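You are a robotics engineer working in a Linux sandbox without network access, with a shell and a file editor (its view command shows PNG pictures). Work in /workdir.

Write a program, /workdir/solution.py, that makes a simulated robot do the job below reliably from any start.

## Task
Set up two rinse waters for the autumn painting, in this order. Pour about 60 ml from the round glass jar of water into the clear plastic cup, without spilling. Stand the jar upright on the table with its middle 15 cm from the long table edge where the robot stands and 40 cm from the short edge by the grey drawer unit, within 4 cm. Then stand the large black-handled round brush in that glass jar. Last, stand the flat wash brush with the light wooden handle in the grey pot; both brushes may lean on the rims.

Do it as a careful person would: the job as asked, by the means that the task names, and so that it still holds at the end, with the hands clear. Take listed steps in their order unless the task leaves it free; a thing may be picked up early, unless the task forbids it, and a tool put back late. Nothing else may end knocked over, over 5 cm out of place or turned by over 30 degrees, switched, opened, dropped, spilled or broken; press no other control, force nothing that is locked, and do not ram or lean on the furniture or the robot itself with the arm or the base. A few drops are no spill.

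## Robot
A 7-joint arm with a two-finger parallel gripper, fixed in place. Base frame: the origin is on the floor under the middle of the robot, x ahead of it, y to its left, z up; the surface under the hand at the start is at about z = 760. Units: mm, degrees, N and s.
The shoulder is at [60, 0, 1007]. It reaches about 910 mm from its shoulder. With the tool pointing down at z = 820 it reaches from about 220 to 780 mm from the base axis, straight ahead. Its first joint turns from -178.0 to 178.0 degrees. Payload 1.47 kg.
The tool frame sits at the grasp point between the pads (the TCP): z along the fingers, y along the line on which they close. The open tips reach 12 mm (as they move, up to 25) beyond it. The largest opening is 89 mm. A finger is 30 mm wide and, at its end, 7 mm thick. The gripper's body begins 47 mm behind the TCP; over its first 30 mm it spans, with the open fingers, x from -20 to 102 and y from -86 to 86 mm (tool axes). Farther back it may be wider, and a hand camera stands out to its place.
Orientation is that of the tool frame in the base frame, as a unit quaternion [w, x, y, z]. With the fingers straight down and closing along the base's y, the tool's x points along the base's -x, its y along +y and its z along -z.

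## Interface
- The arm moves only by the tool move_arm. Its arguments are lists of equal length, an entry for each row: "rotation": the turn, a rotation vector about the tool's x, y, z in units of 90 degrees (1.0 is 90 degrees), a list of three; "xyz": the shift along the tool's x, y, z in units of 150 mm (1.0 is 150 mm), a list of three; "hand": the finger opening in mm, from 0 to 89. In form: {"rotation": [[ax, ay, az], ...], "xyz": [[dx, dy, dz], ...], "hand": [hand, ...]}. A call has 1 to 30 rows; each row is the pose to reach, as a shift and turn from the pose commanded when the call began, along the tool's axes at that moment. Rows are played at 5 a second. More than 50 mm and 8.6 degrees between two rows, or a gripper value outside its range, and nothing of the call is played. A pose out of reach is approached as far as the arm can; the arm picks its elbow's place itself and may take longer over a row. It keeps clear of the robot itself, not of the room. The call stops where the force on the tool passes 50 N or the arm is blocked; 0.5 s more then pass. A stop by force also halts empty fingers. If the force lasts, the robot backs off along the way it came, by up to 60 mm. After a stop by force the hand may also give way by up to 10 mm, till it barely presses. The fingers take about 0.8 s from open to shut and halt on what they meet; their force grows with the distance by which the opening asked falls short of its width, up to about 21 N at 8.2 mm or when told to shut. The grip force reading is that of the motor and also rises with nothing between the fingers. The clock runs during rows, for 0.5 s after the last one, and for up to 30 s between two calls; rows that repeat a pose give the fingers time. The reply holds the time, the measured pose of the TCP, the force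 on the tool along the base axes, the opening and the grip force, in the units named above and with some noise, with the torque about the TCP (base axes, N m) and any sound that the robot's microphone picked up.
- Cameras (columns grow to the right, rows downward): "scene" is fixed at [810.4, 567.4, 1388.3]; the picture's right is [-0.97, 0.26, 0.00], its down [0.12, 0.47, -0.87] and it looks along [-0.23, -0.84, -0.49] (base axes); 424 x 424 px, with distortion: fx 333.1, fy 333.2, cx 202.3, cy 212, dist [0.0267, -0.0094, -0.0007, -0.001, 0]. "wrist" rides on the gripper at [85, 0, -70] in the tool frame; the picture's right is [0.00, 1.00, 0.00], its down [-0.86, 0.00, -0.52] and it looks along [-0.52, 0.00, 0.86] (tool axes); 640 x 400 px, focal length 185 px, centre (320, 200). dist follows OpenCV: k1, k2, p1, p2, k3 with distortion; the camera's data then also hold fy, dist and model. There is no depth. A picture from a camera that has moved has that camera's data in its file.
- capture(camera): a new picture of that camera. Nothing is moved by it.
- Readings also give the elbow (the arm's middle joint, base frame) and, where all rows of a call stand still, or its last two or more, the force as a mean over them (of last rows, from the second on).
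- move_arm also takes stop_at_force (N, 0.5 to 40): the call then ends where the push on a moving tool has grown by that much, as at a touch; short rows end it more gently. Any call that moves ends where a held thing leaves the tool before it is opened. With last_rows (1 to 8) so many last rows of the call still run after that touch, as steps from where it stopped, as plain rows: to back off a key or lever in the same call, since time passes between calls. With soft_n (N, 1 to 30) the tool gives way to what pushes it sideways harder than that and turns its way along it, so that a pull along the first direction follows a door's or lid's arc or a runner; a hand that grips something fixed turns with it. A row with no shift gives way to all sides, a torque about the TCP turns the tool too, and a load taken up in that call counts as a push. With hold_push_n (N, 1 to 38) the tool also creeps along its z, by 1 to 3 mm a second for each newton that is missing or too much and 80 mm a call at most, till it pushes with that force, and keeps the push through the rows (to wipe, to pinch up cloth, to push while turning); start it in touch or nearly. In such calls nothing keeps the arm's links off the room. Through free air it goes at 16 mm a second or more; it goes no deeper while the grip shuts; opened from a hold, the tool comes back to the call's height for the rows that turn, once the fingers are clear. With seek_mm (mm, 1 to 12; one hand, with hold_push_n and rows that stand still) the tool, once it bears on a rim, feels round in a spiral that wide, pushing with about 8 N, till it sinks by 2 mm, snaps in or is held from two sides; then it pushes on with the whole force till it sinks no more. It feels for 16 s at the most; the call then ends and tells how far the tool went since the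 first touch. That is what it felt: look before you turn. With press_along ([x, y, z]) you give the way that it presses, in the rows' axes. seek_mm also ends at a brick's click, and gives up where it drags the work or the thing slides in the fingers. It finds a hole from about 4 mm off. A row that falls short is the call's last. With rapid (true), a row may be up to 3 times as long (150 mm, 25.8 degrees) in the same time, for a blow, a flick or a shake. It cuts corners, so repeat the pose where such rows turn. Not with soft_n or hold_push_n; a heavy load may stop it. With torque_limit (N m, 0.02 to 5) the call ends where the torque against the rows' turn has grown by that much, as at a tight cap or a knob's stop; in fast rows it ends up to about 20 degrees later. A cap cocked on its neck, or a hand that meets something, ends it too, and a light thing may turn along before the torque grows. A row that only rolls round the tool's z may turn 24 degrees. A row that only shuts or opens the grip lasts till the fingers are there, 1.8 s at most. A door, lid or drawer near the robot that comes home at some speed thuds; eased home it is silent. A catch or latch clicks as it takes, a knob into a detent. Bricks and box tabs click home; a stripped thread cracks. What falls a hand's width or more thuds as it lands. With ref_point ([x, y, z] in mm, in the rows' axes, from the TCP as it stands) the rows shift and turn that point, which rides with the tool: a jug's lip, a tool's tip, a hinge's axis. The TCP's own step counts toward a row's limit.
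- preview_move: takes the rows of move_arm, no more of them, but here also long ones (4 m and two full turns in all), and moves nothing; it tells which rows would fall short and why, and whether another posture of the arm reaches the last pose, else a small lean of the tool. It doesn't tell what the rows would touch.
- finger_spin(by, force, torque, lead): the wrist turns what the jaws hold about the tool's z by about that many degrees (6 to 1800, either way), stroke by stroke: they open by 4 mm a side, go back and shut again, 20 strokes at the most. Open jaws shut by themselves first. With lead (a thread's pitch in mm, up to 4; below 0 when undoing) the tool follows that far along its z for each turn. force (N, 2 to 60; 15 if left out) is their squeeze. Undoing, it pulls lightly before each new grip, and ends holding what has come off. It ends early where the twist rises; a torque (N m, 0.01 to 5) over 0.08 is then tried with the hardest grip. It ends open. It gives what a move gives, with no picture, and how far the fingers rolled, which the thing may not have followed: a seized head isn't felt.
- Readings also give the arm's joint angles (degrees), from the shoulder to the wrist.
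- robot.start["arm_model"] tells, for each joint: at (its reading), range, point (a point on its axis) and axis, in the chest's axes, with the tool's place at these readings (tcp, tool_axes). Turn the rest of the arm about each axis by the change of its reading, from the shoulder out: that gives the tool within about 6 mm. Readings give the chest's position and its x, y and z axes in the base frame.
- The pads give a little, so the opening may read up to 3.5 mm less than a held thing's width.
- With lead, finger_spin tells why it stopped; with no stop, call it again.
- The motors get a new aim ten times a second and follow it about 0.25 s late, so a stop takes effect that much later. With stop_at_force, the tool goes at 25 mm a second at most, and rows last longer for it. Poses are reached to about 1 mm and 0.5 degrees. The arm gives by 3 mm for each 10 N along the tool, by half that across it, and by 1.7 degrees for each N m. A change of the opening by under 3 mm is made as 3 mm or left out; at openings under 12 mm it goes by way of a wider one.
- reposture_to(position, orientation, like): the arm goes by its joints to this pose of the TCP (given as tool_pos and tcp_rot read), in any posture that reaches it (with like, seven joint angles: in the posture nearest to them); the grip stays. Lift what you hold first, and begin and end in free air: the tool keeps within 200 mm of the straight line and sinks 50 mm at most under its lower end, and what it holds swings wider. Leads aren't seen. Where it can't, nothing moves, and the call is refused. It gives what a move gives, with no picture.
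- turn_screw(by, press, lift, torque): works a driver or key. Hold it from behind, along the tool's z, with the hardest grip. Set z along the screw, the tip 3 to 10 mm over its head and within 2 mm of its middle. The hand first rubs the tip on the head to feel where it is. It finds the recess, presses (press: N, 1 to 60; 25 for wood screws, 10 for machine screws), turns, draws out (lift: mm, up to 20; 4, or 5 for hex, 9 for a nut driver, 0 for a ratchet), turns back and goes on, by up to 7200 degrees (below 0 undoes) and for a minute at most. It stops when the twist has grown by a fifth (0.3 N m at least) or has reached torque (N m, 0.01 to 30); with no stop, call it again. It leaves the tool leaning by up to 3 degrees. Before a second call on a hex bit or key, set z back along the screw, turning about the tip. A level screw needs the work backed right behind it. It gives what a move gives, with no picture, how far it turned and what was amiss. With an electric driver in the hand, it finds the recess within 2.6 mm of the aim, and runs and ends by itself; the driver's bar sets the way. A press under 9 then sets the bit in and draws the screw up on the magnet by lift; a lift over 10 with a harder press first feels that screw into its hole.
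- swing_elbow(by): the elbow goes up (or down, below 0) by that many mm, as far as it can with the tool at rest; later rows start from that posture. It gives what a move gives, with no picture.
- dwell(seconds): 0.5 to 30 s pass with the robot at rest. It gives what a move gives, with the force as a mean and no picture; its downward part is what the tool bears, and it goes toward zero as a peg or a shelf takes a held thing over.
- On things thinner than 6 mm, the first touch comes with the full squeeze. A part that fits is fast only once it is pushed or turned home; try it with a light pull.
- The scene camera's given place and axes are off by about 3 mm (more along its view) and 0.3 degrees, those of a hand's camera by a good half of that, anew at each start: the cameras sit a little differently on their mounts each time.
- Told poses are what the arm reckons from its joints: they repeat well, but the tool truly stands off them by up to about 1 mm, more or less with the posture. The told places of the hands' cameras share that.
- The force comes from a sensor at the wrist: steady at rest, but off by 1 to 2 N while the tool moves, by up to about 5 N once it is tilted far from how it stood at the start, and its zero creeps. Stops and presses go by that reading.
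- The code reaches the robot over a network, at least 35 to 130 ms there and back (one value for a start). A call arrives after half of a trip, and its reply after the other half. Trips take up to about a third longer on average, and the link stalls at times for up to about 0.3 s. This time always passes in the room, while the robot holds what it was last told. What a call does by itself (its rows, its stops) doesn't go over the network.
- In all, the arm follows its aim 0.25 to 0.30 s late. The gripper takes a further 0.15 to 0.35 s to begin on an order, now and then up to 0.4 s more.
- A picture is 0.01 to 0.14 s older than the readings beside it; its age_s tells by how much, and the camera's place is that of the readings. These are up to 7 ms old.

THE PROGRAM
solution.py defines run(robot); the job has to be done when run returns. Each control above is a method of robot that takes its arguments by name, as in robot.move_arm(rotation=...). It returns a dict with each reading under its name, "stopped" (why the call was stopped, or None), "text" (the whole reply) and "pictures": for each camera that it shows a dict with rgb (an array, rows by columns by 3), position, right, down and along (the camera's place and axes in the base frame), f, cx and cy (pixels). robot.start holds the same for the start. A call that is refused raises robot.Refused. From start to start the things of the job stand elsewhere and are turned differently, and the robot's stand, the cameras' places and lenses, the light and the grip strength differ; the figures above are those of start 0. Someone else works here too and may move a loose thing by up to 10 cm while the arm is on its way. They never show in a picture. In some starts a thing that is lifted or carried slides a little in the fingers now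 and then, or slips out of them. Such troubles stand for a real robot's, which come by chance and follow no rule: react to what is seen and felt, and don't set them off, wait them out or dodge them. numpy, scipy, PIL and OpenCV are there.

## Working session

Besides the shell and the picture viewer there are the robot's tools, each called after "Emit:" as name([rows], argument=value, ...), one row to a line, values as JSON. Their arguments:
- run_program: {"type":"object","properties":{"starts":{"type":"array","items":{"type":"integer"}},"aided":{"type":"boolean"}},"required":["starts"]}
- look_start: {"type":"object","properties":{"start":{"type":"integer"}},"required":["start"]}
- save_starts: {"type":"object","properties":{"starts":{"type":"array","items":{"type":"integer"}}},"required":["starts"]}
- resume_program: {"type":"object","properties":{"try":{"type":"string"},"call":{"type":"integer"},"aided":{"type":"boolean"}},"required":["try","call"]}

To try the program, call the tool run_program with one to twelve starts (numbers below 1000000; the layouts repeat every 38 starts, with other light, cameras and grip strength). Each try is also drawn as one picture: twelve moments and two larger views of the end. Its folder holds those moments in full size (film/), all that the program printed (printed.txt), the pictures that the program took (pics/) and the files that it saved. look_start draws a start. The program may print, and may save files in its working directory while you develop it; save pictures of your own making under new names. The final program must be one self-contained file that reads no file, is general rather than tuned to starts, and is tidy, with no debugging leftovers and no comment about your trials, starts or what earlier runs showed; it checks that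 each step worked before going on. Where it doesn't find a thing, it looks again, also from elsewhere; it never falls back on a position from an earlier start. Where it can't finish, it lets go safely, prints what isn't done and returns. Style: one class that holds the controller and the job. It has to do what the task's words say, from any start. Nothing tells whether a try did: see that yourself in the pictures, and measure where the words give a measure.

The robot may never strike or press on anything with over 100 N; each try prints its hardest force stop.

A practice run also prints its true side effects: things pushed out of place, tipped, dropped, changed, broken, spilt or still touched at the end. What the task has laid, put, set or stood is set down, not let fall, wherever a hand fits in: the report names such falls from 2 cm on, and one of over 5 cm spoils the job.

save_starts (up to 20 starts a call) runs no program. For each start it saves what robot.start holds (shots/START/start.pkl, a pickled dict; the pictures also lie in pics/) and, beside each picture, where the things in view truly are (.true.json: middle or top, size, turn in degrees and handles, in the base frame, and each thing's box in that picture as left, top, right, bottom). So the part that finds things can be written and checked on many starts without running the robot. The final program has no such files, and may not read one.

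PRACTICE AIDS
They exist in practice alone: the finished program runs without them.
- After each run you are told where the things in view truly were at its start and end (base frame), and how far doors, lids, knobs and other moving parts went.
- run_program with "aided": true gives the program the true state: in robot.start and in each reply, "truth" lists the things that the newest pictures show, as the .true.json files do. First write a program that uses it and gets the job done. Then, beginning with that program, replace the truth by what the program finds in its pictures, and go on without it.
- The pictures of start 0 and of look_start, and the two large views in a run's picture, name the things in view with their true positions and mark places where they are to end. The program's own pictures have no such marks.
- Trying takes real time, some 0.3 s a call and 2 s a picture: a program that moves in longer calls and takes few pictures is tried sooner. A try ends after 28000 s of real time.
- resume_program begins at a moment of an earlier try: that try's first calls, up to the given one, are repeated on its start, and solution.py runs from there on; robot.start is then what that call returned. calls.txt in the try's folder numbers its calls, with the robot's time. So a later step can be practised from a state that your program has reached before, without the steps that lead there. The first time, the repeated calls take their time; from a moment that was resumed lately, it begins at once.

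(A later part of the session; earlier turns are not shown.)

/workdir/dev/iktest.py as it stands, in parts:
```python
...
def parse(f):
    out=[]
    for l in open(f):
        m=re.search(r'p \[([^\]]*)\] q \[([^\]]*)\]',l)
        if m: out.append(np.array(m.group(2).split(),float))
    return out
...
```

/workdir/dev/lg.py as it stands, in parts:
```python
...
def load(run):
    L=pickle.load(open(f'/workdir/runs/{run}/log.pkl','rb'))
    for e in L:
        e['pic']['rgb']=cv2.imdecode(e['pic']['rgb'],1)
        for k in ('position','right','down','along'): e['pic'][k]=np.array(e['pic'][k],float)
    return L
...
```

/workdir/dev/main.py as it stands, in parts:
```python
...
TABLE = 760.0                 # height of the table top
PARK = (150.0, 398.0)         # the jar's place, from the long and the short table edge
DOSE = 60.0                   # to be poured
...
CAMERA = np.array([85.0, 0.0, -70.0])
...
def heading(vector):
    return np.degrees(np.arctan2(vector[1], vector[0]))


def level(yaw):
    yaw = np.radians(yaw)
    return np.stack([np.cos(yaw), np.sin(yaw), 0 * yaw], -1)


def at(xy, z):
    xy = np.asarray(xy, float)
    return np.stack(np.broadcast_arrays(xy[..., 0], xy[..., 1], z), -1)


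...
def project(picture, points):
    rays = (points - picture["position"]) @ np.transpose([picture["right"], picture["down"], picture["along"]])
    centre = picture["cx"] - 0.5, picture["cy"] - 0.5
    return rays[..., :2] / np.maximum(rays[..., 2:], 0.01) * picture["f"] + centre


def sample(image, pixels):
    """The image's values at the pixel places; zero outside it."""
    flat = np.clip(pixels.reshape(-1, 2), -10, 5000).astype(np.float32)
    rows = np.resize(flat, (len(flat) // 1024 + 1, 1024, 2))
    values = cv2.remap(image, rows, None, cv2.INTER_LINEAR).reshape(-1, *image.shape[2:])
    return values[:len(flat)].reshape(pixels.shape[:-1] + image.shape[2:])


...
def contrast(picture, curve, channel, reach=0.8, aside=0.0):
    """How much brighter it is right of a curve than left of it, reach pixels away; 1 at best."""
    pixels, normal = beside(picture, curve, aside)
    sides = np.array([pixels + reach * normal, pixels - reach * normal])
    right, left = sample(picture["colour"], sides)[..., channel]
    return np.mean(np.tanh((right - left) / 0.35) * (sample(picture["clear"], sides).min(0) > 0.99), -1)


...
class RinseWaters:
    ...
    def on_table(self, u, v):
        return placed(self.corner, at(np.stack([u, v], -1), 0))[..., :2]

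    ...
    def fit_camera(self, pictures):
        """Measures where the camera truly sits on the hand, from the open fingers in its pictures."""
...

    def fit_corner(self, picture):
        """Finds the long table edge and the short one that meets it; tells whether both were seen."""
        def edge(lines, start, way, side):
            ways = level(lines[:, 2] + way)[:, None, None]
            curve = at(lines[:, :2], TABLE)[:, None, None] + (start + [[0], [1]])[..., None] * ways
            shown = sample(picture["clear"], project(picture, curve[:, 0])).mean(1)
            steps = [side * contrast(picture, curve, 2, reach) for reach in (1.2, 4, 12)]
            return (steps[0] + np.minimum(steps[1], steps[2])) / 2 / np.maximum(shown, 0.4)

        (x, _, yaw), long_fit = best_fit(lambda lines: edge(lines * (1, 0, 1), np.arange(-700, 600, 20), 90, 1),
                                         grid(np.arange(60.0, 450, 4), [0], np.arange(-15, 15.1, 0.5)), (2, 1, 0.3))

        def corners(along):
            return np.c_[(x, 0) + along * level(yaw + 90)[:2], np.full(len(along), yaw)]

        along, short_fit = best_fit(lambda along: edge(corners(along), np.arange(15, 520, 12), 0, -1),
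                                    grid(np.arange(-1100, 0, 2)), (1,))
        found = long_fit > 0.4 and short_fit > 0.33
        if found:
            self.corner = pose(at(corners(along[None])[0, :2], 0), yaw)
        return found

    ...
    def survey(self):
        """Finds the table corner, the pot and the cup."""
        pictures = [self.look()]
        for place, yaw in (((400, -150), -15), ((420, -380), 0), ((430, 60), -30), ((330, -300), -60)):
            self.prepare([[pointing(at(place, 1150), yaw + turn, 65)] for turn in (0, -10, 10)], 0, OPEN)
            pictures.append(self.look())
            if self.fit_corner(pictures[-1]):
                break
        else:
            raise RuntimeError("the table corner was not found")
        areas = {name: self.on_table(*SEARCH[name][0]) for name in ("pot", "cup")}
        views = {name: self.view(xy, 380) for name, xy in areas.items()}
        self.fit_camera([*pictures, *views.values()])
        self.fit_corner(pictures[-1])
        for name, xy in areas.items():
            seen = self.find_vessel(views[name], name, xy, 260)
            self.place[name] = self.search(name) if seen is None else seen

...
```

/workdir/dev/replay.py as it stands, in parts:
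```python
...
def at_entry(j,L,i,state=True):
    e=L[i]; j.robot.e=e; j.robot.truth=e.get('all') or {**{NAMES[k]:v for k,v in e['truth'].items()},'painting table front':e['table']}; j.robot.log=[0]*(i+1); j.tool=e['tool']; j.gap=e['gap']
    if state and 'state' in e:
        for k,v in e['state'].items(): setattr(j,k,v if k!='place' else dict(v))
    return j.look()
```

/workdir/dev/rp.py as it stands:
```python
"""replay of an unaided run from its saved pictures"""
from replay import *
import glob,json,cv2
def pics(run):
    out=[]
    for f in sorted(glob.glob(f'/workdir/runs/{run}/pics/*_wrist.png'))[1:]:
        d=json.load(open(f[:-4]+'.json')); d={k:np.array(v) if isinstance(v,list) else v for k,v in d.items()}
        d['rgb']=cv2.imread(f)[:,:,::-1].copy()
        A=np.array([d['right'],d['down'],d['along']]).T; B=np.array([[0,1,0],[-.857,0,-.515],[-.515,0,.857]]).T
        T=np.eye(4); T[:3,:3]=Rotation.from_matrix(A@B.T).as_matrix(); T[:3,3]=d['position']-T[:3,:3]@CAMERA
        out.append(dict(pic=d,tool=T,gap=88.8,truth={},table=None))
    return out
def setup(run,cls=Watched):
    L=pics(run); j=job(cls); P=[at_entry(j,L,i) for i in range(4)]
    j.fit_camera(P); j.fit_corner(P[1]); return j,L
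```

```bash
cd /workdir/dev; cp main.py main_031.py; python3 - <<'E'
s=open('main.py').read()
old=s[s.index("    def fit_corner(self, picture):"):s.index("        (x, _, yaw), long_fit")]
new='''    def fit_corner(self, pictures):
        """Finds the long table edge and the short one that meets it; tells whether both were seen."""
        def edge(lines, start, way, side):
            ways = level(lines[:, 2] + way)[:, None, None]
            curve = at(lines[:, :2], TABLE)[:, None, None] + (start + [[0], [1]])[..., None] * ways
            total = shown = 0.0
            for picture in pictures:
                steps = [side * contrast(picture, curve, 2, reach) for reach in (1.2, 4, 12)]
                total += (steps[0] + np.minimum(steps[1], steps[2])) / 2
                shown += sample(picture["clear"], project(picture, curve[:, 0])).mean(1)
            return total / np.maximum(shown, 0.4)

'''
s=s.replace(old,new)
s=s.replace('''            if self.fit_corner(pictures[-1]):''','''            if self.fit_corner(pictures):''')
s=s.replace('''        self.fit_camera([*pictures, *views.values()])
        self.fit_corner(pictures[-1])
''','''        pictures += views.values()
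        self.fit_camera(pictures)
        self.fit_corner(pictures)
''')
open('main.py','w').write(s)
E
cat > t37.py <<'E'
from t36 import *
data=pickle.load(open('/tmp/corner.pkl','rb')); part=int(sys.argv[1])
for k,(run,(L,cam,c,y)) in enumerate(data.items()):
    if k%2!=part or run<'016': continue
    c=c-(0,5); out=[]
    for use,camera in (((0,1),CAMERA),((0,1,2,3),cam)):
        j=job(RinseWaters); j.camera=camera; P=[at_entry(j,L,i) for i in use]; t=time.process_time(); ok=j.fit_corner(P)
        out.append(('%6.1f %6.1f %5.2f'%(*(j.on_table(150,400)-c-(150,400)),heading(j.corner[:3,0])-y) if ok else '       none        ')+' %.2f %.2f'%tuple(FITS[-2:]))
    print('%-16s %2d'%(run,int(run.split('start')[1])%38),' | '.join(out),'%.1f'%(time.process_time()-t),flush=True)
E
(python3 t37.py 0 > /tmp/c0.txt 2>&1 &  python3 t37.py 1 > /tmp/c1.txt 2>&1; wait); cat /tmp/c0.txt /tmp/c1.txt | sort -k2,2n | cut -c10-
```

```text
0        0    1.3    6.1  0.19 0.93 0.69 |   -0.6    2.5  0.20 0.93 0.66 2.0
0        0    1.3    5.8  0.18 0.93 0.70 |   -0.9    2.3  0.19 0.93 0.67 1.7
380000   0   -2.6   -1.6 -0.05 0.86 0.72 |   -2.0   -0.2 -0.05 0.88 0.69 1.7
11400    0    0.9   -0.7  0.19 0.93 0.70 |   -0.2   -1.9  0.20 0.93 0.64 1.6
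403219   1    0.6    1.5 -0.12 0.77 0.97 |    1.0    2.5 -0.13 0.83 0.97 1.6
23561    1    5.3    5.1 -0.07 0.74 0.94 |    3.4    0.9 -0.07 0.79 0.92 1.8
23561    1    5.3    5.1 -0.07 0.74 0.94 |    3.4    1.4 -0.06 0.80 0.92 1.8
1142     2   -1.8   -4.2  0.10 0.75 0.90 |   -0.6    0.3  0.11 0.74 0.92 1.6
426438   2   -0.5   -3.3  0.10 0.80 0.95 |    0.2   -1.4  0.13 0.79 0.94 1.6
426438   2   -0.6   -3.2 -0.01 0.81 0.95 |    0.2   -1.6  0.13 0.79 0.94 1.8
35722    2   -1.1    4.2 -0.22 0.78 0.95 |   -2.6   -0.2 -0.23 0.80 0.95 1.5
7641     3    2.9    2.2 -0.10 0.72 0.85 |    0.8   -0.2 -0.11 0.73 0.91 1.7
760003   3    2.1    3.0 -0.09 0.75 0.93 |    1.6    0.5 -0.09 0.77 0.93 1.7
125403   3   -0.4    0.6 -0.20 0.79 0.94 |    1.1    0.0 -0.17 0.78 0.95 1.7
7756     4   -0.9    3.4 -0.08 0.94 0.71 |    0.0    2.3 -0.01 0.95 0.65 1.7
917590   4   -2.8    0.6  0.10 0.93 0.77 |   -1.4    1.2  0.19 0.92 0.69 1.6
449659   5   -0.3    2.9 -0.23 0.79 0.85 |   -1.6    2.7 -0.19 0.77 0.73 1.7
48379    5    1.9    6.2 -0.01 0.95 0.57 |    1.0    2.7 -0.00 0.90 0.64 1.6
48379    5    1.7    6.5 -0.03 0.94 0.58 |    0.9    2.8  0.01 0.90 0.63 1.7
2058     6   -1.4   -0.3 -0.06 0.68 0.79 |   -1.1   -0.6 -0.06 0.79 0.75 1.6
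472878   6    0.2    0.7 -0.44 0.67 0.69 |   -0.4   -0.2 -0.34 0.78 0.68 1.8
59552    6    1.9   -0.3  0.22 0.72 0.65 |    0.3   -1.3 -0.01 0.81 0.72 1.7
496097   7   -0.4   -0.3  0.07 0.80 0.93 |   -1.7    1.1 -0.16 0.81 0.87 1.7
61149    7    0.5    2.3 -0.09 0.67 0.91 |    0.5   -0.1 -0.05 0.79 0.89 1.6
7874     8    0.1   -2.8  0.14 0.65 0.57 |   -0.8   -1.8  0.12 0.78 0.64 1.6
774334   8   -0.2   -1.7 -0.12 0.78 0.69 |    2.0   -0.1  0.01 0.82 0.71 1.6
152046   8   -0.2    2.2 -0.21 0.76 0.72 |    0.1    3.0 -0.17 0.81 0.72 1.8
300019   9   -2.5    5.4 -0.01 0.91 0.77 |   -1.0    0.4 -0.05 0.92 0.71 1.6
285009   9   -1.8   -0.8 -0.07 0.65 0.67 |   -0.0    0.8 -0.11 0.80 0.77 1.6
931921   9   -0.7    2.1  0.14 0.84 0.70 |   -1.3    0.4  0.17 0.89 0.68 1.6
3050    10    0.7    5.7 -0.08 0.94 0.76 |   -0.5    2.4 -0.12 0.93 0.70 1.8
519318  10   -1.3    0.3 -0.01 0.96 0.68 |   -0.0    1.8 -0.01 0.93 0.63 1.7
73312   10    0.3    2.3  0.08 0.68 0.76 |   -0.5    2.5  0.04 0.78 0.69 1.6
11      11   -1.9   -2.6 -0.10 0.84 0.81 |   -0.6    0.8 -0.13 0.84 0.87 1.8
542537  11    1.4    0.7  0.17 0.76 0.78 |    0.5    0.4  0.08 0.81 0.82 1.7
85473   11    0.5    2.5 -0.08 0.75 0.58 |   -0.2    3.0 -0.12 0.77 0.73 1.6
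7992    12   -3.1   -4.8 -0.14 0.70 0.96 |   -0.5   -1.1  0.01 0.71 0.94 2.5
788664  12    0.1    2.1 -0.30 0.68 0.92 |    0.9   -0.2 -0.13 0.72 0.93 1.6
178688  12    0.9   -0.2  0.25 0.68 0.82 |    1.1    0.1  0.12 0.73 0.93 1.7
565757  13        none         0.81 0.26 |   -0.5   -0.9 -0.11 0.82 0.41 1.9
97635   13   -0.5   18.8 -0.13 0.74 0.40 |    0.1   -2.8 -0.20 0.79 0.43 1.8
8108    14    1.4    1.6  0.09 0.94 0.46 |    1.9    3.4 -0.01 0.91 0.60 1.7
946252  14    1.3    1.6 -0.07 0.95 0.53 |    1.9    1.6 -0.07 0.89 0.66 1.7
1003    15   -2.6   -1.4 -0.33 0.81 0.77 |   -1.2   -0.1 -0.02 0.87 0.86 1.6
308233  15   -0.7   -1.6 -0.02 0.88 0.79 |   -1.7   -0.3 -0.07 0.91 0.80 1.6
802993  15   -2.7   -2.2 -0.21 0.93 0.85 |   -0.6    1.9 -0.21 0.93 0.87 1.7
109797  15    1.2    2.6 -0.03 0.65 0.77 |    0.2    1.0 -0.07 0.77 0.83 1.7
8224    16    2.0   -1.9  0.15 0.66 0.77 |   -0.0   -3.5  0.13 0.65 0.77 2.2
960580  16   -4.0    2.1 -0.42 0.58 0.84 |   -2.3   -0.4  0.29 0.62 0.83 1.7
960580  16   -4.9    1.5 -0.34 0.57 0.86 |   -2.3   -0.7  0.37 0.62 0.82 1.8
8339    17    1.7    2.8  0.29 0.66 0.89 |   -0.6   -0.1  0.29 0.78 0.89 1.7
817321  17   -3.3   -2.0 -0.30 0.75 0.78 |    0.2   -0.2 -0.14 0.81 0.78 2.0
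205331  17   -0.9   -2.5 -0.39 0.71 0.92 |    1.4   -2.3 -0.16 0.80 0.92 1.6
8454    18   -1.7    1.9  0.38 0.68 0.94 |   -2.4    0.8  0.18 0.75 0.85 1.7
974908  18   -0.9   -2.1  0.07 0.71 0.94 |    0.3    0.5  0.00 0.75 0.87 1.6
8569    19    1.4    1.7  0.06 0.67 0.88 |   -1.9   -0.2 -0.15 0.74 0.78 1.7
831649  19    0.6    2.4 -0.45 0.65 0.88 |   -1.0   -0.1 -0.17 0.75 0.83 1.7
8684    20    1.0    0.6 -0.04 0.78 0.87 |   -0.1   -0.9 -0.06 0.78 0.90 1.7
989236  20    2.2    3.3 -0.03 0.67 0.80 |    0.3    0.1 -0.04 0.72 0.85 1.7
588983  21    1.2    0.9  0.14 0.94 0.72 |    1.1    0.3  0.06 0.94 0.82 1.6
231973  21   -2.1    2.6  0.02 0.89 0.71 |   -1.7    1.6 -0.01 0.94 0.81 1.7
22      22   -1.4    0.8  0.34 0.85 0.64 |   -0.7   -0.7  0.21 0.89 0.58 1.7
612202  22    1.0    1.6 -0.08 0.91 0.77 |    0.6    1.0 -0.11 0.90 0.68 1.9
258612  22   -0.2    0.1  0.13 0.93 0.76 |    0.7    0.9  0.06 0.92 0.68 1.6
76061   23    0.7   -2.8  0.01 0.61 0.87 |    2.4    1.4  0.01 0.69 0.88 1.6
845979  23   -3.6   -1.5 -0.28 0.81 0.94 |   -2.2   -0.2 -0.25 0.88 0.93 1.7
99280   24   -3.2    2.6 -0.29 0.91 0.67 |   -2.2   -0.0 -0.32 0.92 0.78 1.8
99280   24   -4.3    1.7 -0.03 0.92 0.68 |   -2.1   -0.3 -0.34 0.93 0.78 1.7
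751512  24   -1.1   -3.2  0.03 0.94 0.74 |    0.2   -1.5 -0.04 0.93 0.81 1.7
285252  24    0.6    6.0 -0.15 0.95 0.62 |   -0.8    3.4 -0.17 0.94 0.74 1.6
122499  25    0.1    1.7 -0.06 0.70 0.73 |   -1.1   -0.9 -0.02 0.78 0.69 1.7
311891  25   -2.8   -3.2  0.22 0.80 0.62 |   -1.4   -2.4  0.05 0.82 0.62 1.6
145718  26    0.9    2.6  0.08 0.67 0.67 |   -0.3   -1.2  0.04 0.73 0.75 1.7
860308  26    0.3    4.0 -0.12 0.69 0.72 |    0.2    2.8 -0.05 0.74 0.79 1.6
27      27        none         0.70 0.31 |        none         0.77 0.29 1.7
635425  27    0.9   11.3 -0.02 0.61 0.47 |    0.2   -1.2 -0.02 0.65 0.48 1.8
338531  27   -4.3    8.8 -0.14 0.46 0.52 |   -1.0    1.1  0.03 0.67 0.36 1.6
20016   28    1.3    1.2 -0.12 0.59 0.89 |   -0.5   -0.5 -0.10 0.74 0.93 1.7
331464  28   -4.4    4.7 -0.29 0.56 0.91 |   -4.2   -0.1  0.02 0.65 0.83 1.7
365170  28    2.7    2.5  0.14 0.68 0.95 |    0.8    1.7  0.05 0.68 0.84 1.7
168939  29    0.0    3.4 -0.42 0.93 0.73 |    0.4    1.9 -0.27 0.94 0.80 1.6
874637  29   -0.7   -1.0 -0.11 0.95 0.66 |    0.0   -0.0 -0.07 0.94 0.81 1.7
658646  30   -3.9   -0.8 -0.16 0.76 0.63 |   -2.4    0.8  0.14 0.85 0.77 1.7
391810  30    0.3   -0.0 -0.08 0.84 0.66 |   -0.3    0.6 -0.14 0.88 0.75 1.6
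31      31    0.4    1.5  0.20 0.79 0.92 |    1.2    2.5  0.16 0.83 0.89 1.6
31      31    0.4    0.1  0.12 0.80 0.94 |    1.2    1.1  0.12 0.83 0.93 1.7
681865  31   -0.6    1.4  0.21 0.80 0.95 |   -0.5    0.3  0.20 0.84 0.96 1.7
31      31    0.4    1.5  0.20 0.79 0.92 |    1.4    2.5  0.19 0.84 0.90 1.7
31      31    0.4   -0.2  0.19 0.80 0.94 |    1.1    1.2  0.17 0.83 0.94 1.7
46923   31    1.3    1.7  0.11 0.59 0.95 |    0.2    1.3  0.14 0.73 0.95 1.7
681865  31   -0.6    1.4  0.21 0.81 0.94 |   -0.7    0.4  0.17 0.84 0.96 1.7
192160  32    2.9    1.6  0.01 0.93 0.63 |    2.1    1.2 -0.08 0.91 0.77 1.6
418450  32    2.2   -2.2  0.26 0.87 0.65 |    2.9   -2.0 -0.01 0.91 0.77 1.6
215379  33   -1.5   -0.2 -0.06 0.90 0.80 |   -0.3   -0.4 -0.04 0.90 0.72 1.8
888967  33   -2.5    0.3  0.07 0.86 0.76 |   -1.5    0.2 -0.02 0.90 0.62 1.7
888967  33   -2.0    1.1 -0.06 0.84 0.75 |   -1.4   -0.1 -0.00 0.89 0.62 1.7
34      34   -1.7   -1.1 -0.15 0.70 0.88 |   -0.8   -0.6 -0.12 0.74 0.89 1.7
705086  34   -0.0   -1.0  0.35 0.62 0.85 |    0.4   -0.8  0.12 0.72 0.82 1.7
4025    35   -1.9    2.5 -0.20 0.68 0.91 |   -1.4    3.5 -0.12 0.80 0.85 1.6
728305  35   -0.9   -2.2  0.02 0.75 0.95 |    0.8   -0.1  0.20 0.81 0.90 1.7
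238600  36    1.2    2.6 -0.17 0.69 0.92 |    0.3   -0.4 -0.12 0.75 0.92 1.7
903296  36   -5.1   -2.1 -0.02 0.70 0.88 |   -3.0   -0.1  0.02 0.75 0.92 1.6
261819  37   -3.7   -1.6 -0.20 0.86 0.94 |   -2.3    1.6 -0.11 0.90 0.95 1.7
```

```bash
cd /workdir/dev; cat > t38.py <<'E'
from t36 import *
import main
data=pickle.load(open('/tmp/corner.pkl','rb'))
last={}
def bf2(score,cand,step):
    r=bf(score,cand,step); last['s']=score; last['r']=r; return r
main.best_fit=bf2
ims=[]
for run,(L,cam,c,y) in data.items():
    n=int(run.split('start')[1])
    if n%38 not in (13,27): continue
    c=c-(0,5)
    for use,camera in (((0,1),CAMERA),((0,1,2,3),cam)):
        j=job(RinseWaters); j.camera=camera; P=[at_entry(j,L,i) for i in use]; j.fit_corner(P)
        a=np.arange(-1100,0,1.)[:,None]; s=last['s'](a)
        pk=[k for k in range(1,len(s)-1) if s[k]>s[k-1] and s[k]>=s[k+1]]; pk.sort(key=lambda k:-s[k])
        print(run,use,[(int(a[k,0]-c[1]),round(float(s[k]),2)) for k in pk[:5]])
    if n in (27,97635):
        for p in P[1:3]:
            im=p['rgb'][:,:,::-1].copy()
            for u in range(0,900,30):
                px=project(p,at(c+(u,0),TABLE)); cv2.circle(im,tuple(np.clip(px,-99,999).round().astype(int)),1,(0,0,255),-1)
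            ims.append(im)
cv2.imwrite('/workdir/m.png',np.vstack([np.hstack(ims[k:k+2]) for k in range(0,len(ims),2)]))
E
python3 t38.py
```

```text
013_start13 (0, 1) [(15, 0.46), (13, 0.46), (0, 0.42), (-194, 0.19), (261, 0.14)]
013_start13 (0, 1, 2, 3) [(1, 0.52), (17, 0.39), (261, 0.12), (-330, 0.09), (-192, 0.09)]
016_start27 (0, 1) [(14, 0.31), (8, 0.3), (1, 0.25), (261, 0.14), (98, 0.1)]
016_start27 (0, 1, 2, 3) [(11, 0.29), (-1, 0.27), (260, 0.09), (100, 0.07), (94, 0.07)]
023_start565757 (0, 1) [(-5, 0.26), (7, 0.21), (18, 0.19), (-200, 0.12), (264, 0.11)]
023_start565757 (0, 1, 2, 3) [(0, 0.41), (20, 0.27), (123, 0.1), (80, 0.09), (146, 0.09)]
024_start635425 (0, 1) [(11, 0.47), (4, 0.39), (-312, 0.21), (261, 0.15), (151, 0.09)]
024_start635425 (0, 1, 2, 3) [(-1, 0.48), (10, 0.39), (261, 0.11), (136, 0.1), (428, 0.07)]
029_start97635 (0, 1) [(19, 0.4), (9, 0.37), (-3, 0.32), (260, 0.14), (143, 0.09)]
029_start97635 (0, 1, 2, 3) [(-2, 0.43), (17, 0.38), (6, 0.22), (262, 0.11), (121, 0.07)]
031_start338531 (0, 1) [(9, 0.52), (3, 0.43), (-313, 0.25), (263, 0.13), (242, 0.1)]
031_start338531 (0, 1, 2, 3) [(1, 0.36), (13, 0.35), (259, 0.1), (147, 0.09), (123, 0.08)]
```

View /workdir/m.png

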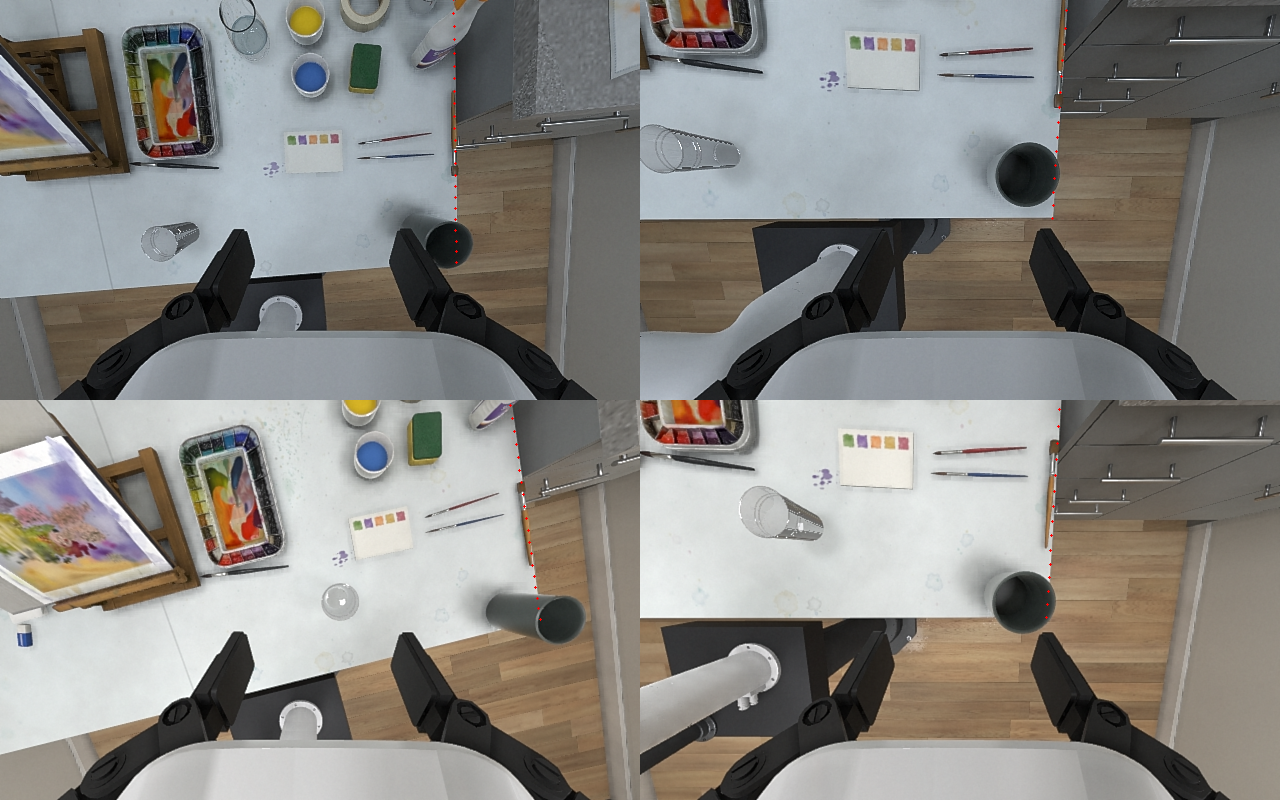

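```bash
cd /workdir/dev; sed -i 's/edge(corners(along), np.arange(15, 520, 12), 0, -1)/edge(corners(along), np.arange(15, 760, 12), 0, -1)/; s/found = long_fit > 0.4 and short_fit > 0.33/found = long_fit > 0.4 and short_fit > 0.27/; s/^PARK = (150.0, 398.0) /PARK = (150.0, 400.0) /' main.py; python3 t38.py; (python3 t37.py 0 > /tmp/c0.txt 2>&1 &  python3 t37.py 1 > /tmp/c1.txt 2>&1; wait); cat /tmp/c0.txt /tmp/c1.txt | grep -c none; cat /tmp/c0.txt /tmp/c1.txt | awk '{a=sqrt($3*$3+$4*$4); b=sqrt($9*$9+$10*$10); if(a>A)A=a; if(b>B)B=b; if(m==""||$13<m)m=$13; if(l==""||$7<l)l=$7; if(b>3.5||$13<.45)print} END{print A,B,l,m,NR}'
```

```text
013_start13 (0, 1) [(0, 0.38), (13, 0.37), (15, 0.36), (257, 0.18), (263, 0.18)]
013_start13 (0, 1, 2, 3) [(1, 0.45), (16, 0.32), (262, 0.14), (-192, 0.08), (404, 0.06)]
016_start27 (0, 1) [(14, 0.29), (7, 0.29), (1, 0.27), (257, 0.21), (399, 0.14)]
016_start27 (0, 1, 2, 3) [(-2, 0.29), (11, 0.27), (256, 0.15), (400, 0.1), (123, 0.08)]
023_start565757 (0, 1) [(-5, 0.25), (7, 0.22), (1, 0.22), (264, 0.22), (16, 0.19)]
023_start565757 (0, 1, 2, 3) [(-1, 0.37), (19, 0.26), (262, 0.15), (651, 0.12), (123, 0.11)]
024_start635425 (0, 1) [(11, 0.43), (4, 0.38), (260, 0.18), (399, 0.1), (426, 0.07)]
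024_start635425 (0, 1, 2, 3) [(-1, 0.48), (9, 0.35), (260, 0.16), (402, 0.08), (425, 0.08)]
029_start97635 (0, 1) [(19, 0.39), (9, 0.36), (-3, 0.32), (34, 0.22), (258, 0.2)]
029_start97635 (0, 1, 2, 3) [(-2, 0.42), (17, 0.34), (6, 0.22), (262, 0.15), (260, 0.15)]
031_start338531 (0, 1) [(9, 0.44), (3, 0.41), (260, 0.18), (-312, 0.13), (400, 0.12)]
031_start338531 (0, 1, 2, 3) [(1, 0.37), (13, 0.32), (258, 0.14), (402, 0.07), (122, 0.06)]
1
022_start331464  28   -4.4    4.8 -0.29 0.56 0.86 |   -4.2   -0.1  0.02 0.65 0.80 1.8
031_start418450  32    2.2   -2.2  0.26 0.87 0.65 |    2.9   -2.0 -0.01 0.91 0.77 2.2
016_start27      27    0.8   13.7  0.05 0.70 0.29 |   -0.2   -1.4  0.03 0.77 0.29 1.9
018_start4025    35   -1.9    2.4 -0.20 0.68 0.85 |   -1.4    3.5 -0.12 0.80 0.81 1.6
020_start8108    14    1.4    1.7  0.09 0.94 0.39 |    1.9    3.5 -0.01 0.91 0.52 1.7
023_start565757  13        none         0.81 0.26 |   -0.5   -0.9 -0.11 0.82 0.37 2.0
029_start23561    1    5.3    5.0 -0.07 0.74 0.76 |    3.4    1.2 -0.07 0.79 0.77 1.7
029_start97635   13   -0.5   18.8 -0.13 0.74 0.39 |    0.1   -2.8 -0.20 0.79 0.42 1.7
030_start23561    1    5.3    5.0 -0.07 0.74 0.76 |    3.4    1.1 -0.06 0.80 0.76 1.7
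031_start285252  24    0.6    6.1 -0.15 0.95 0.59 |   -0.8    3.5 -0.17 0.94 0.68 1.9
031_start338531  27   -4.3    8.5 -0.14 0.46 0.44 |   -1.0    1.1  0.03 0.67 0.37 1.8
18.8066 4.20119 -0.5 0.37 103
```

```bash
cd /workdir; cp dev/main.py solution.py; diff dev/main_031.py solution.py; awk 'length>120' solution.py | wc -l; python3 -c "import ast;ast.parse(open('solution.py').read())"; python3 - <<'E'
import os
used={int(r.split('start')[1]) for r in os.listdir('/workdir/runs') if '_start' in r}
order=[27,13,34,35,37,28,16,7,11,22,31,8, 0,1,2,3,4,5,6,9,10,12,14,15, 17,18,19,20,21,23,24,25,26,29,30,32, 33,36]
out=[]
for k,l in enumerate(order):
    n=440000+k*13711; n+= (l-n)%38
    assert n not in used and n<1000000; out.append(n)
for k in range(0,38,12): print(out[k:k+12])
E
```

```text
13c13
< PARK = (150.0, 398.0)         # the jar's place, from the long and the short table edge
---
> PARK = (150.0, 400.0)         # the jar's place, from the long and the short table edge
643c643
<     def fit_corner(self, picture):
---
>     def fit_corner(self, pictures):
648,650c648,653
<             shown = sample(picture["clear"], project(picture, curve[:, 0])).mean(1)
<             steps = [side * contrast(picture, curve, 2, reach) for reach in (1.2, 4, 12)]
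<             return (steps[0] + np.minimum(steps[1], steps[2])) / 2 / np.maximum(shown, 0.4)
---
>             total = shown = 0.0
>             for picture in pictures:
>                 steps = [side * contrast(picture, curve, 2, reach) for reach in (1.2, 4, 12)]
>                 total += (steps[0] + np.minimum(steps[1], steps[2])) / 2
>                 shown += sample(picture["clear"], project(picture, curve[:, 0])).mean(1)
>             return total / np.maximum(shown, 0.4)
658c661
<         along, short_fit = best_fit(lambda along: edge(corners(along), np.arange(15, 520, 12), 0, -1),
---
>         along, short_fit = best_fit(lambda along: edge(corners(along), np.arange(15, 760, 12), 0, -1),
660c663
<         found = long_fit > 0.4 and short_fit > 0.33
---
>         found = long_fit > 0.4 and short_fit > 0.27
754c757
<             if self.fit_corner(pictures[-1]):
---
>             if self.fit_corner(pictures):
760,761c763,765
<         self.fit_camera([*pictures, *views.values()])
<         self.fit_corner(pictures[-1])
---
>         pictures += views.values()
>         self.fit_camera(pictures)
>         self.fit_corner(pictures)
0
[440029, 453733, 467434, 481153, 494873, 508582, 522288, 535997, 549719, 563410, 577137, 590832]
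[604542, 618261, 631980, 645699, 659380, 673099, 686818, 700539, 714220, 727940, 741660, 755379]
[769099, 782780, 796499, 810218, 823937, 837619, 851338, 865057, 878776, 892497, 906178, 919898]
[933617, 947338]
```

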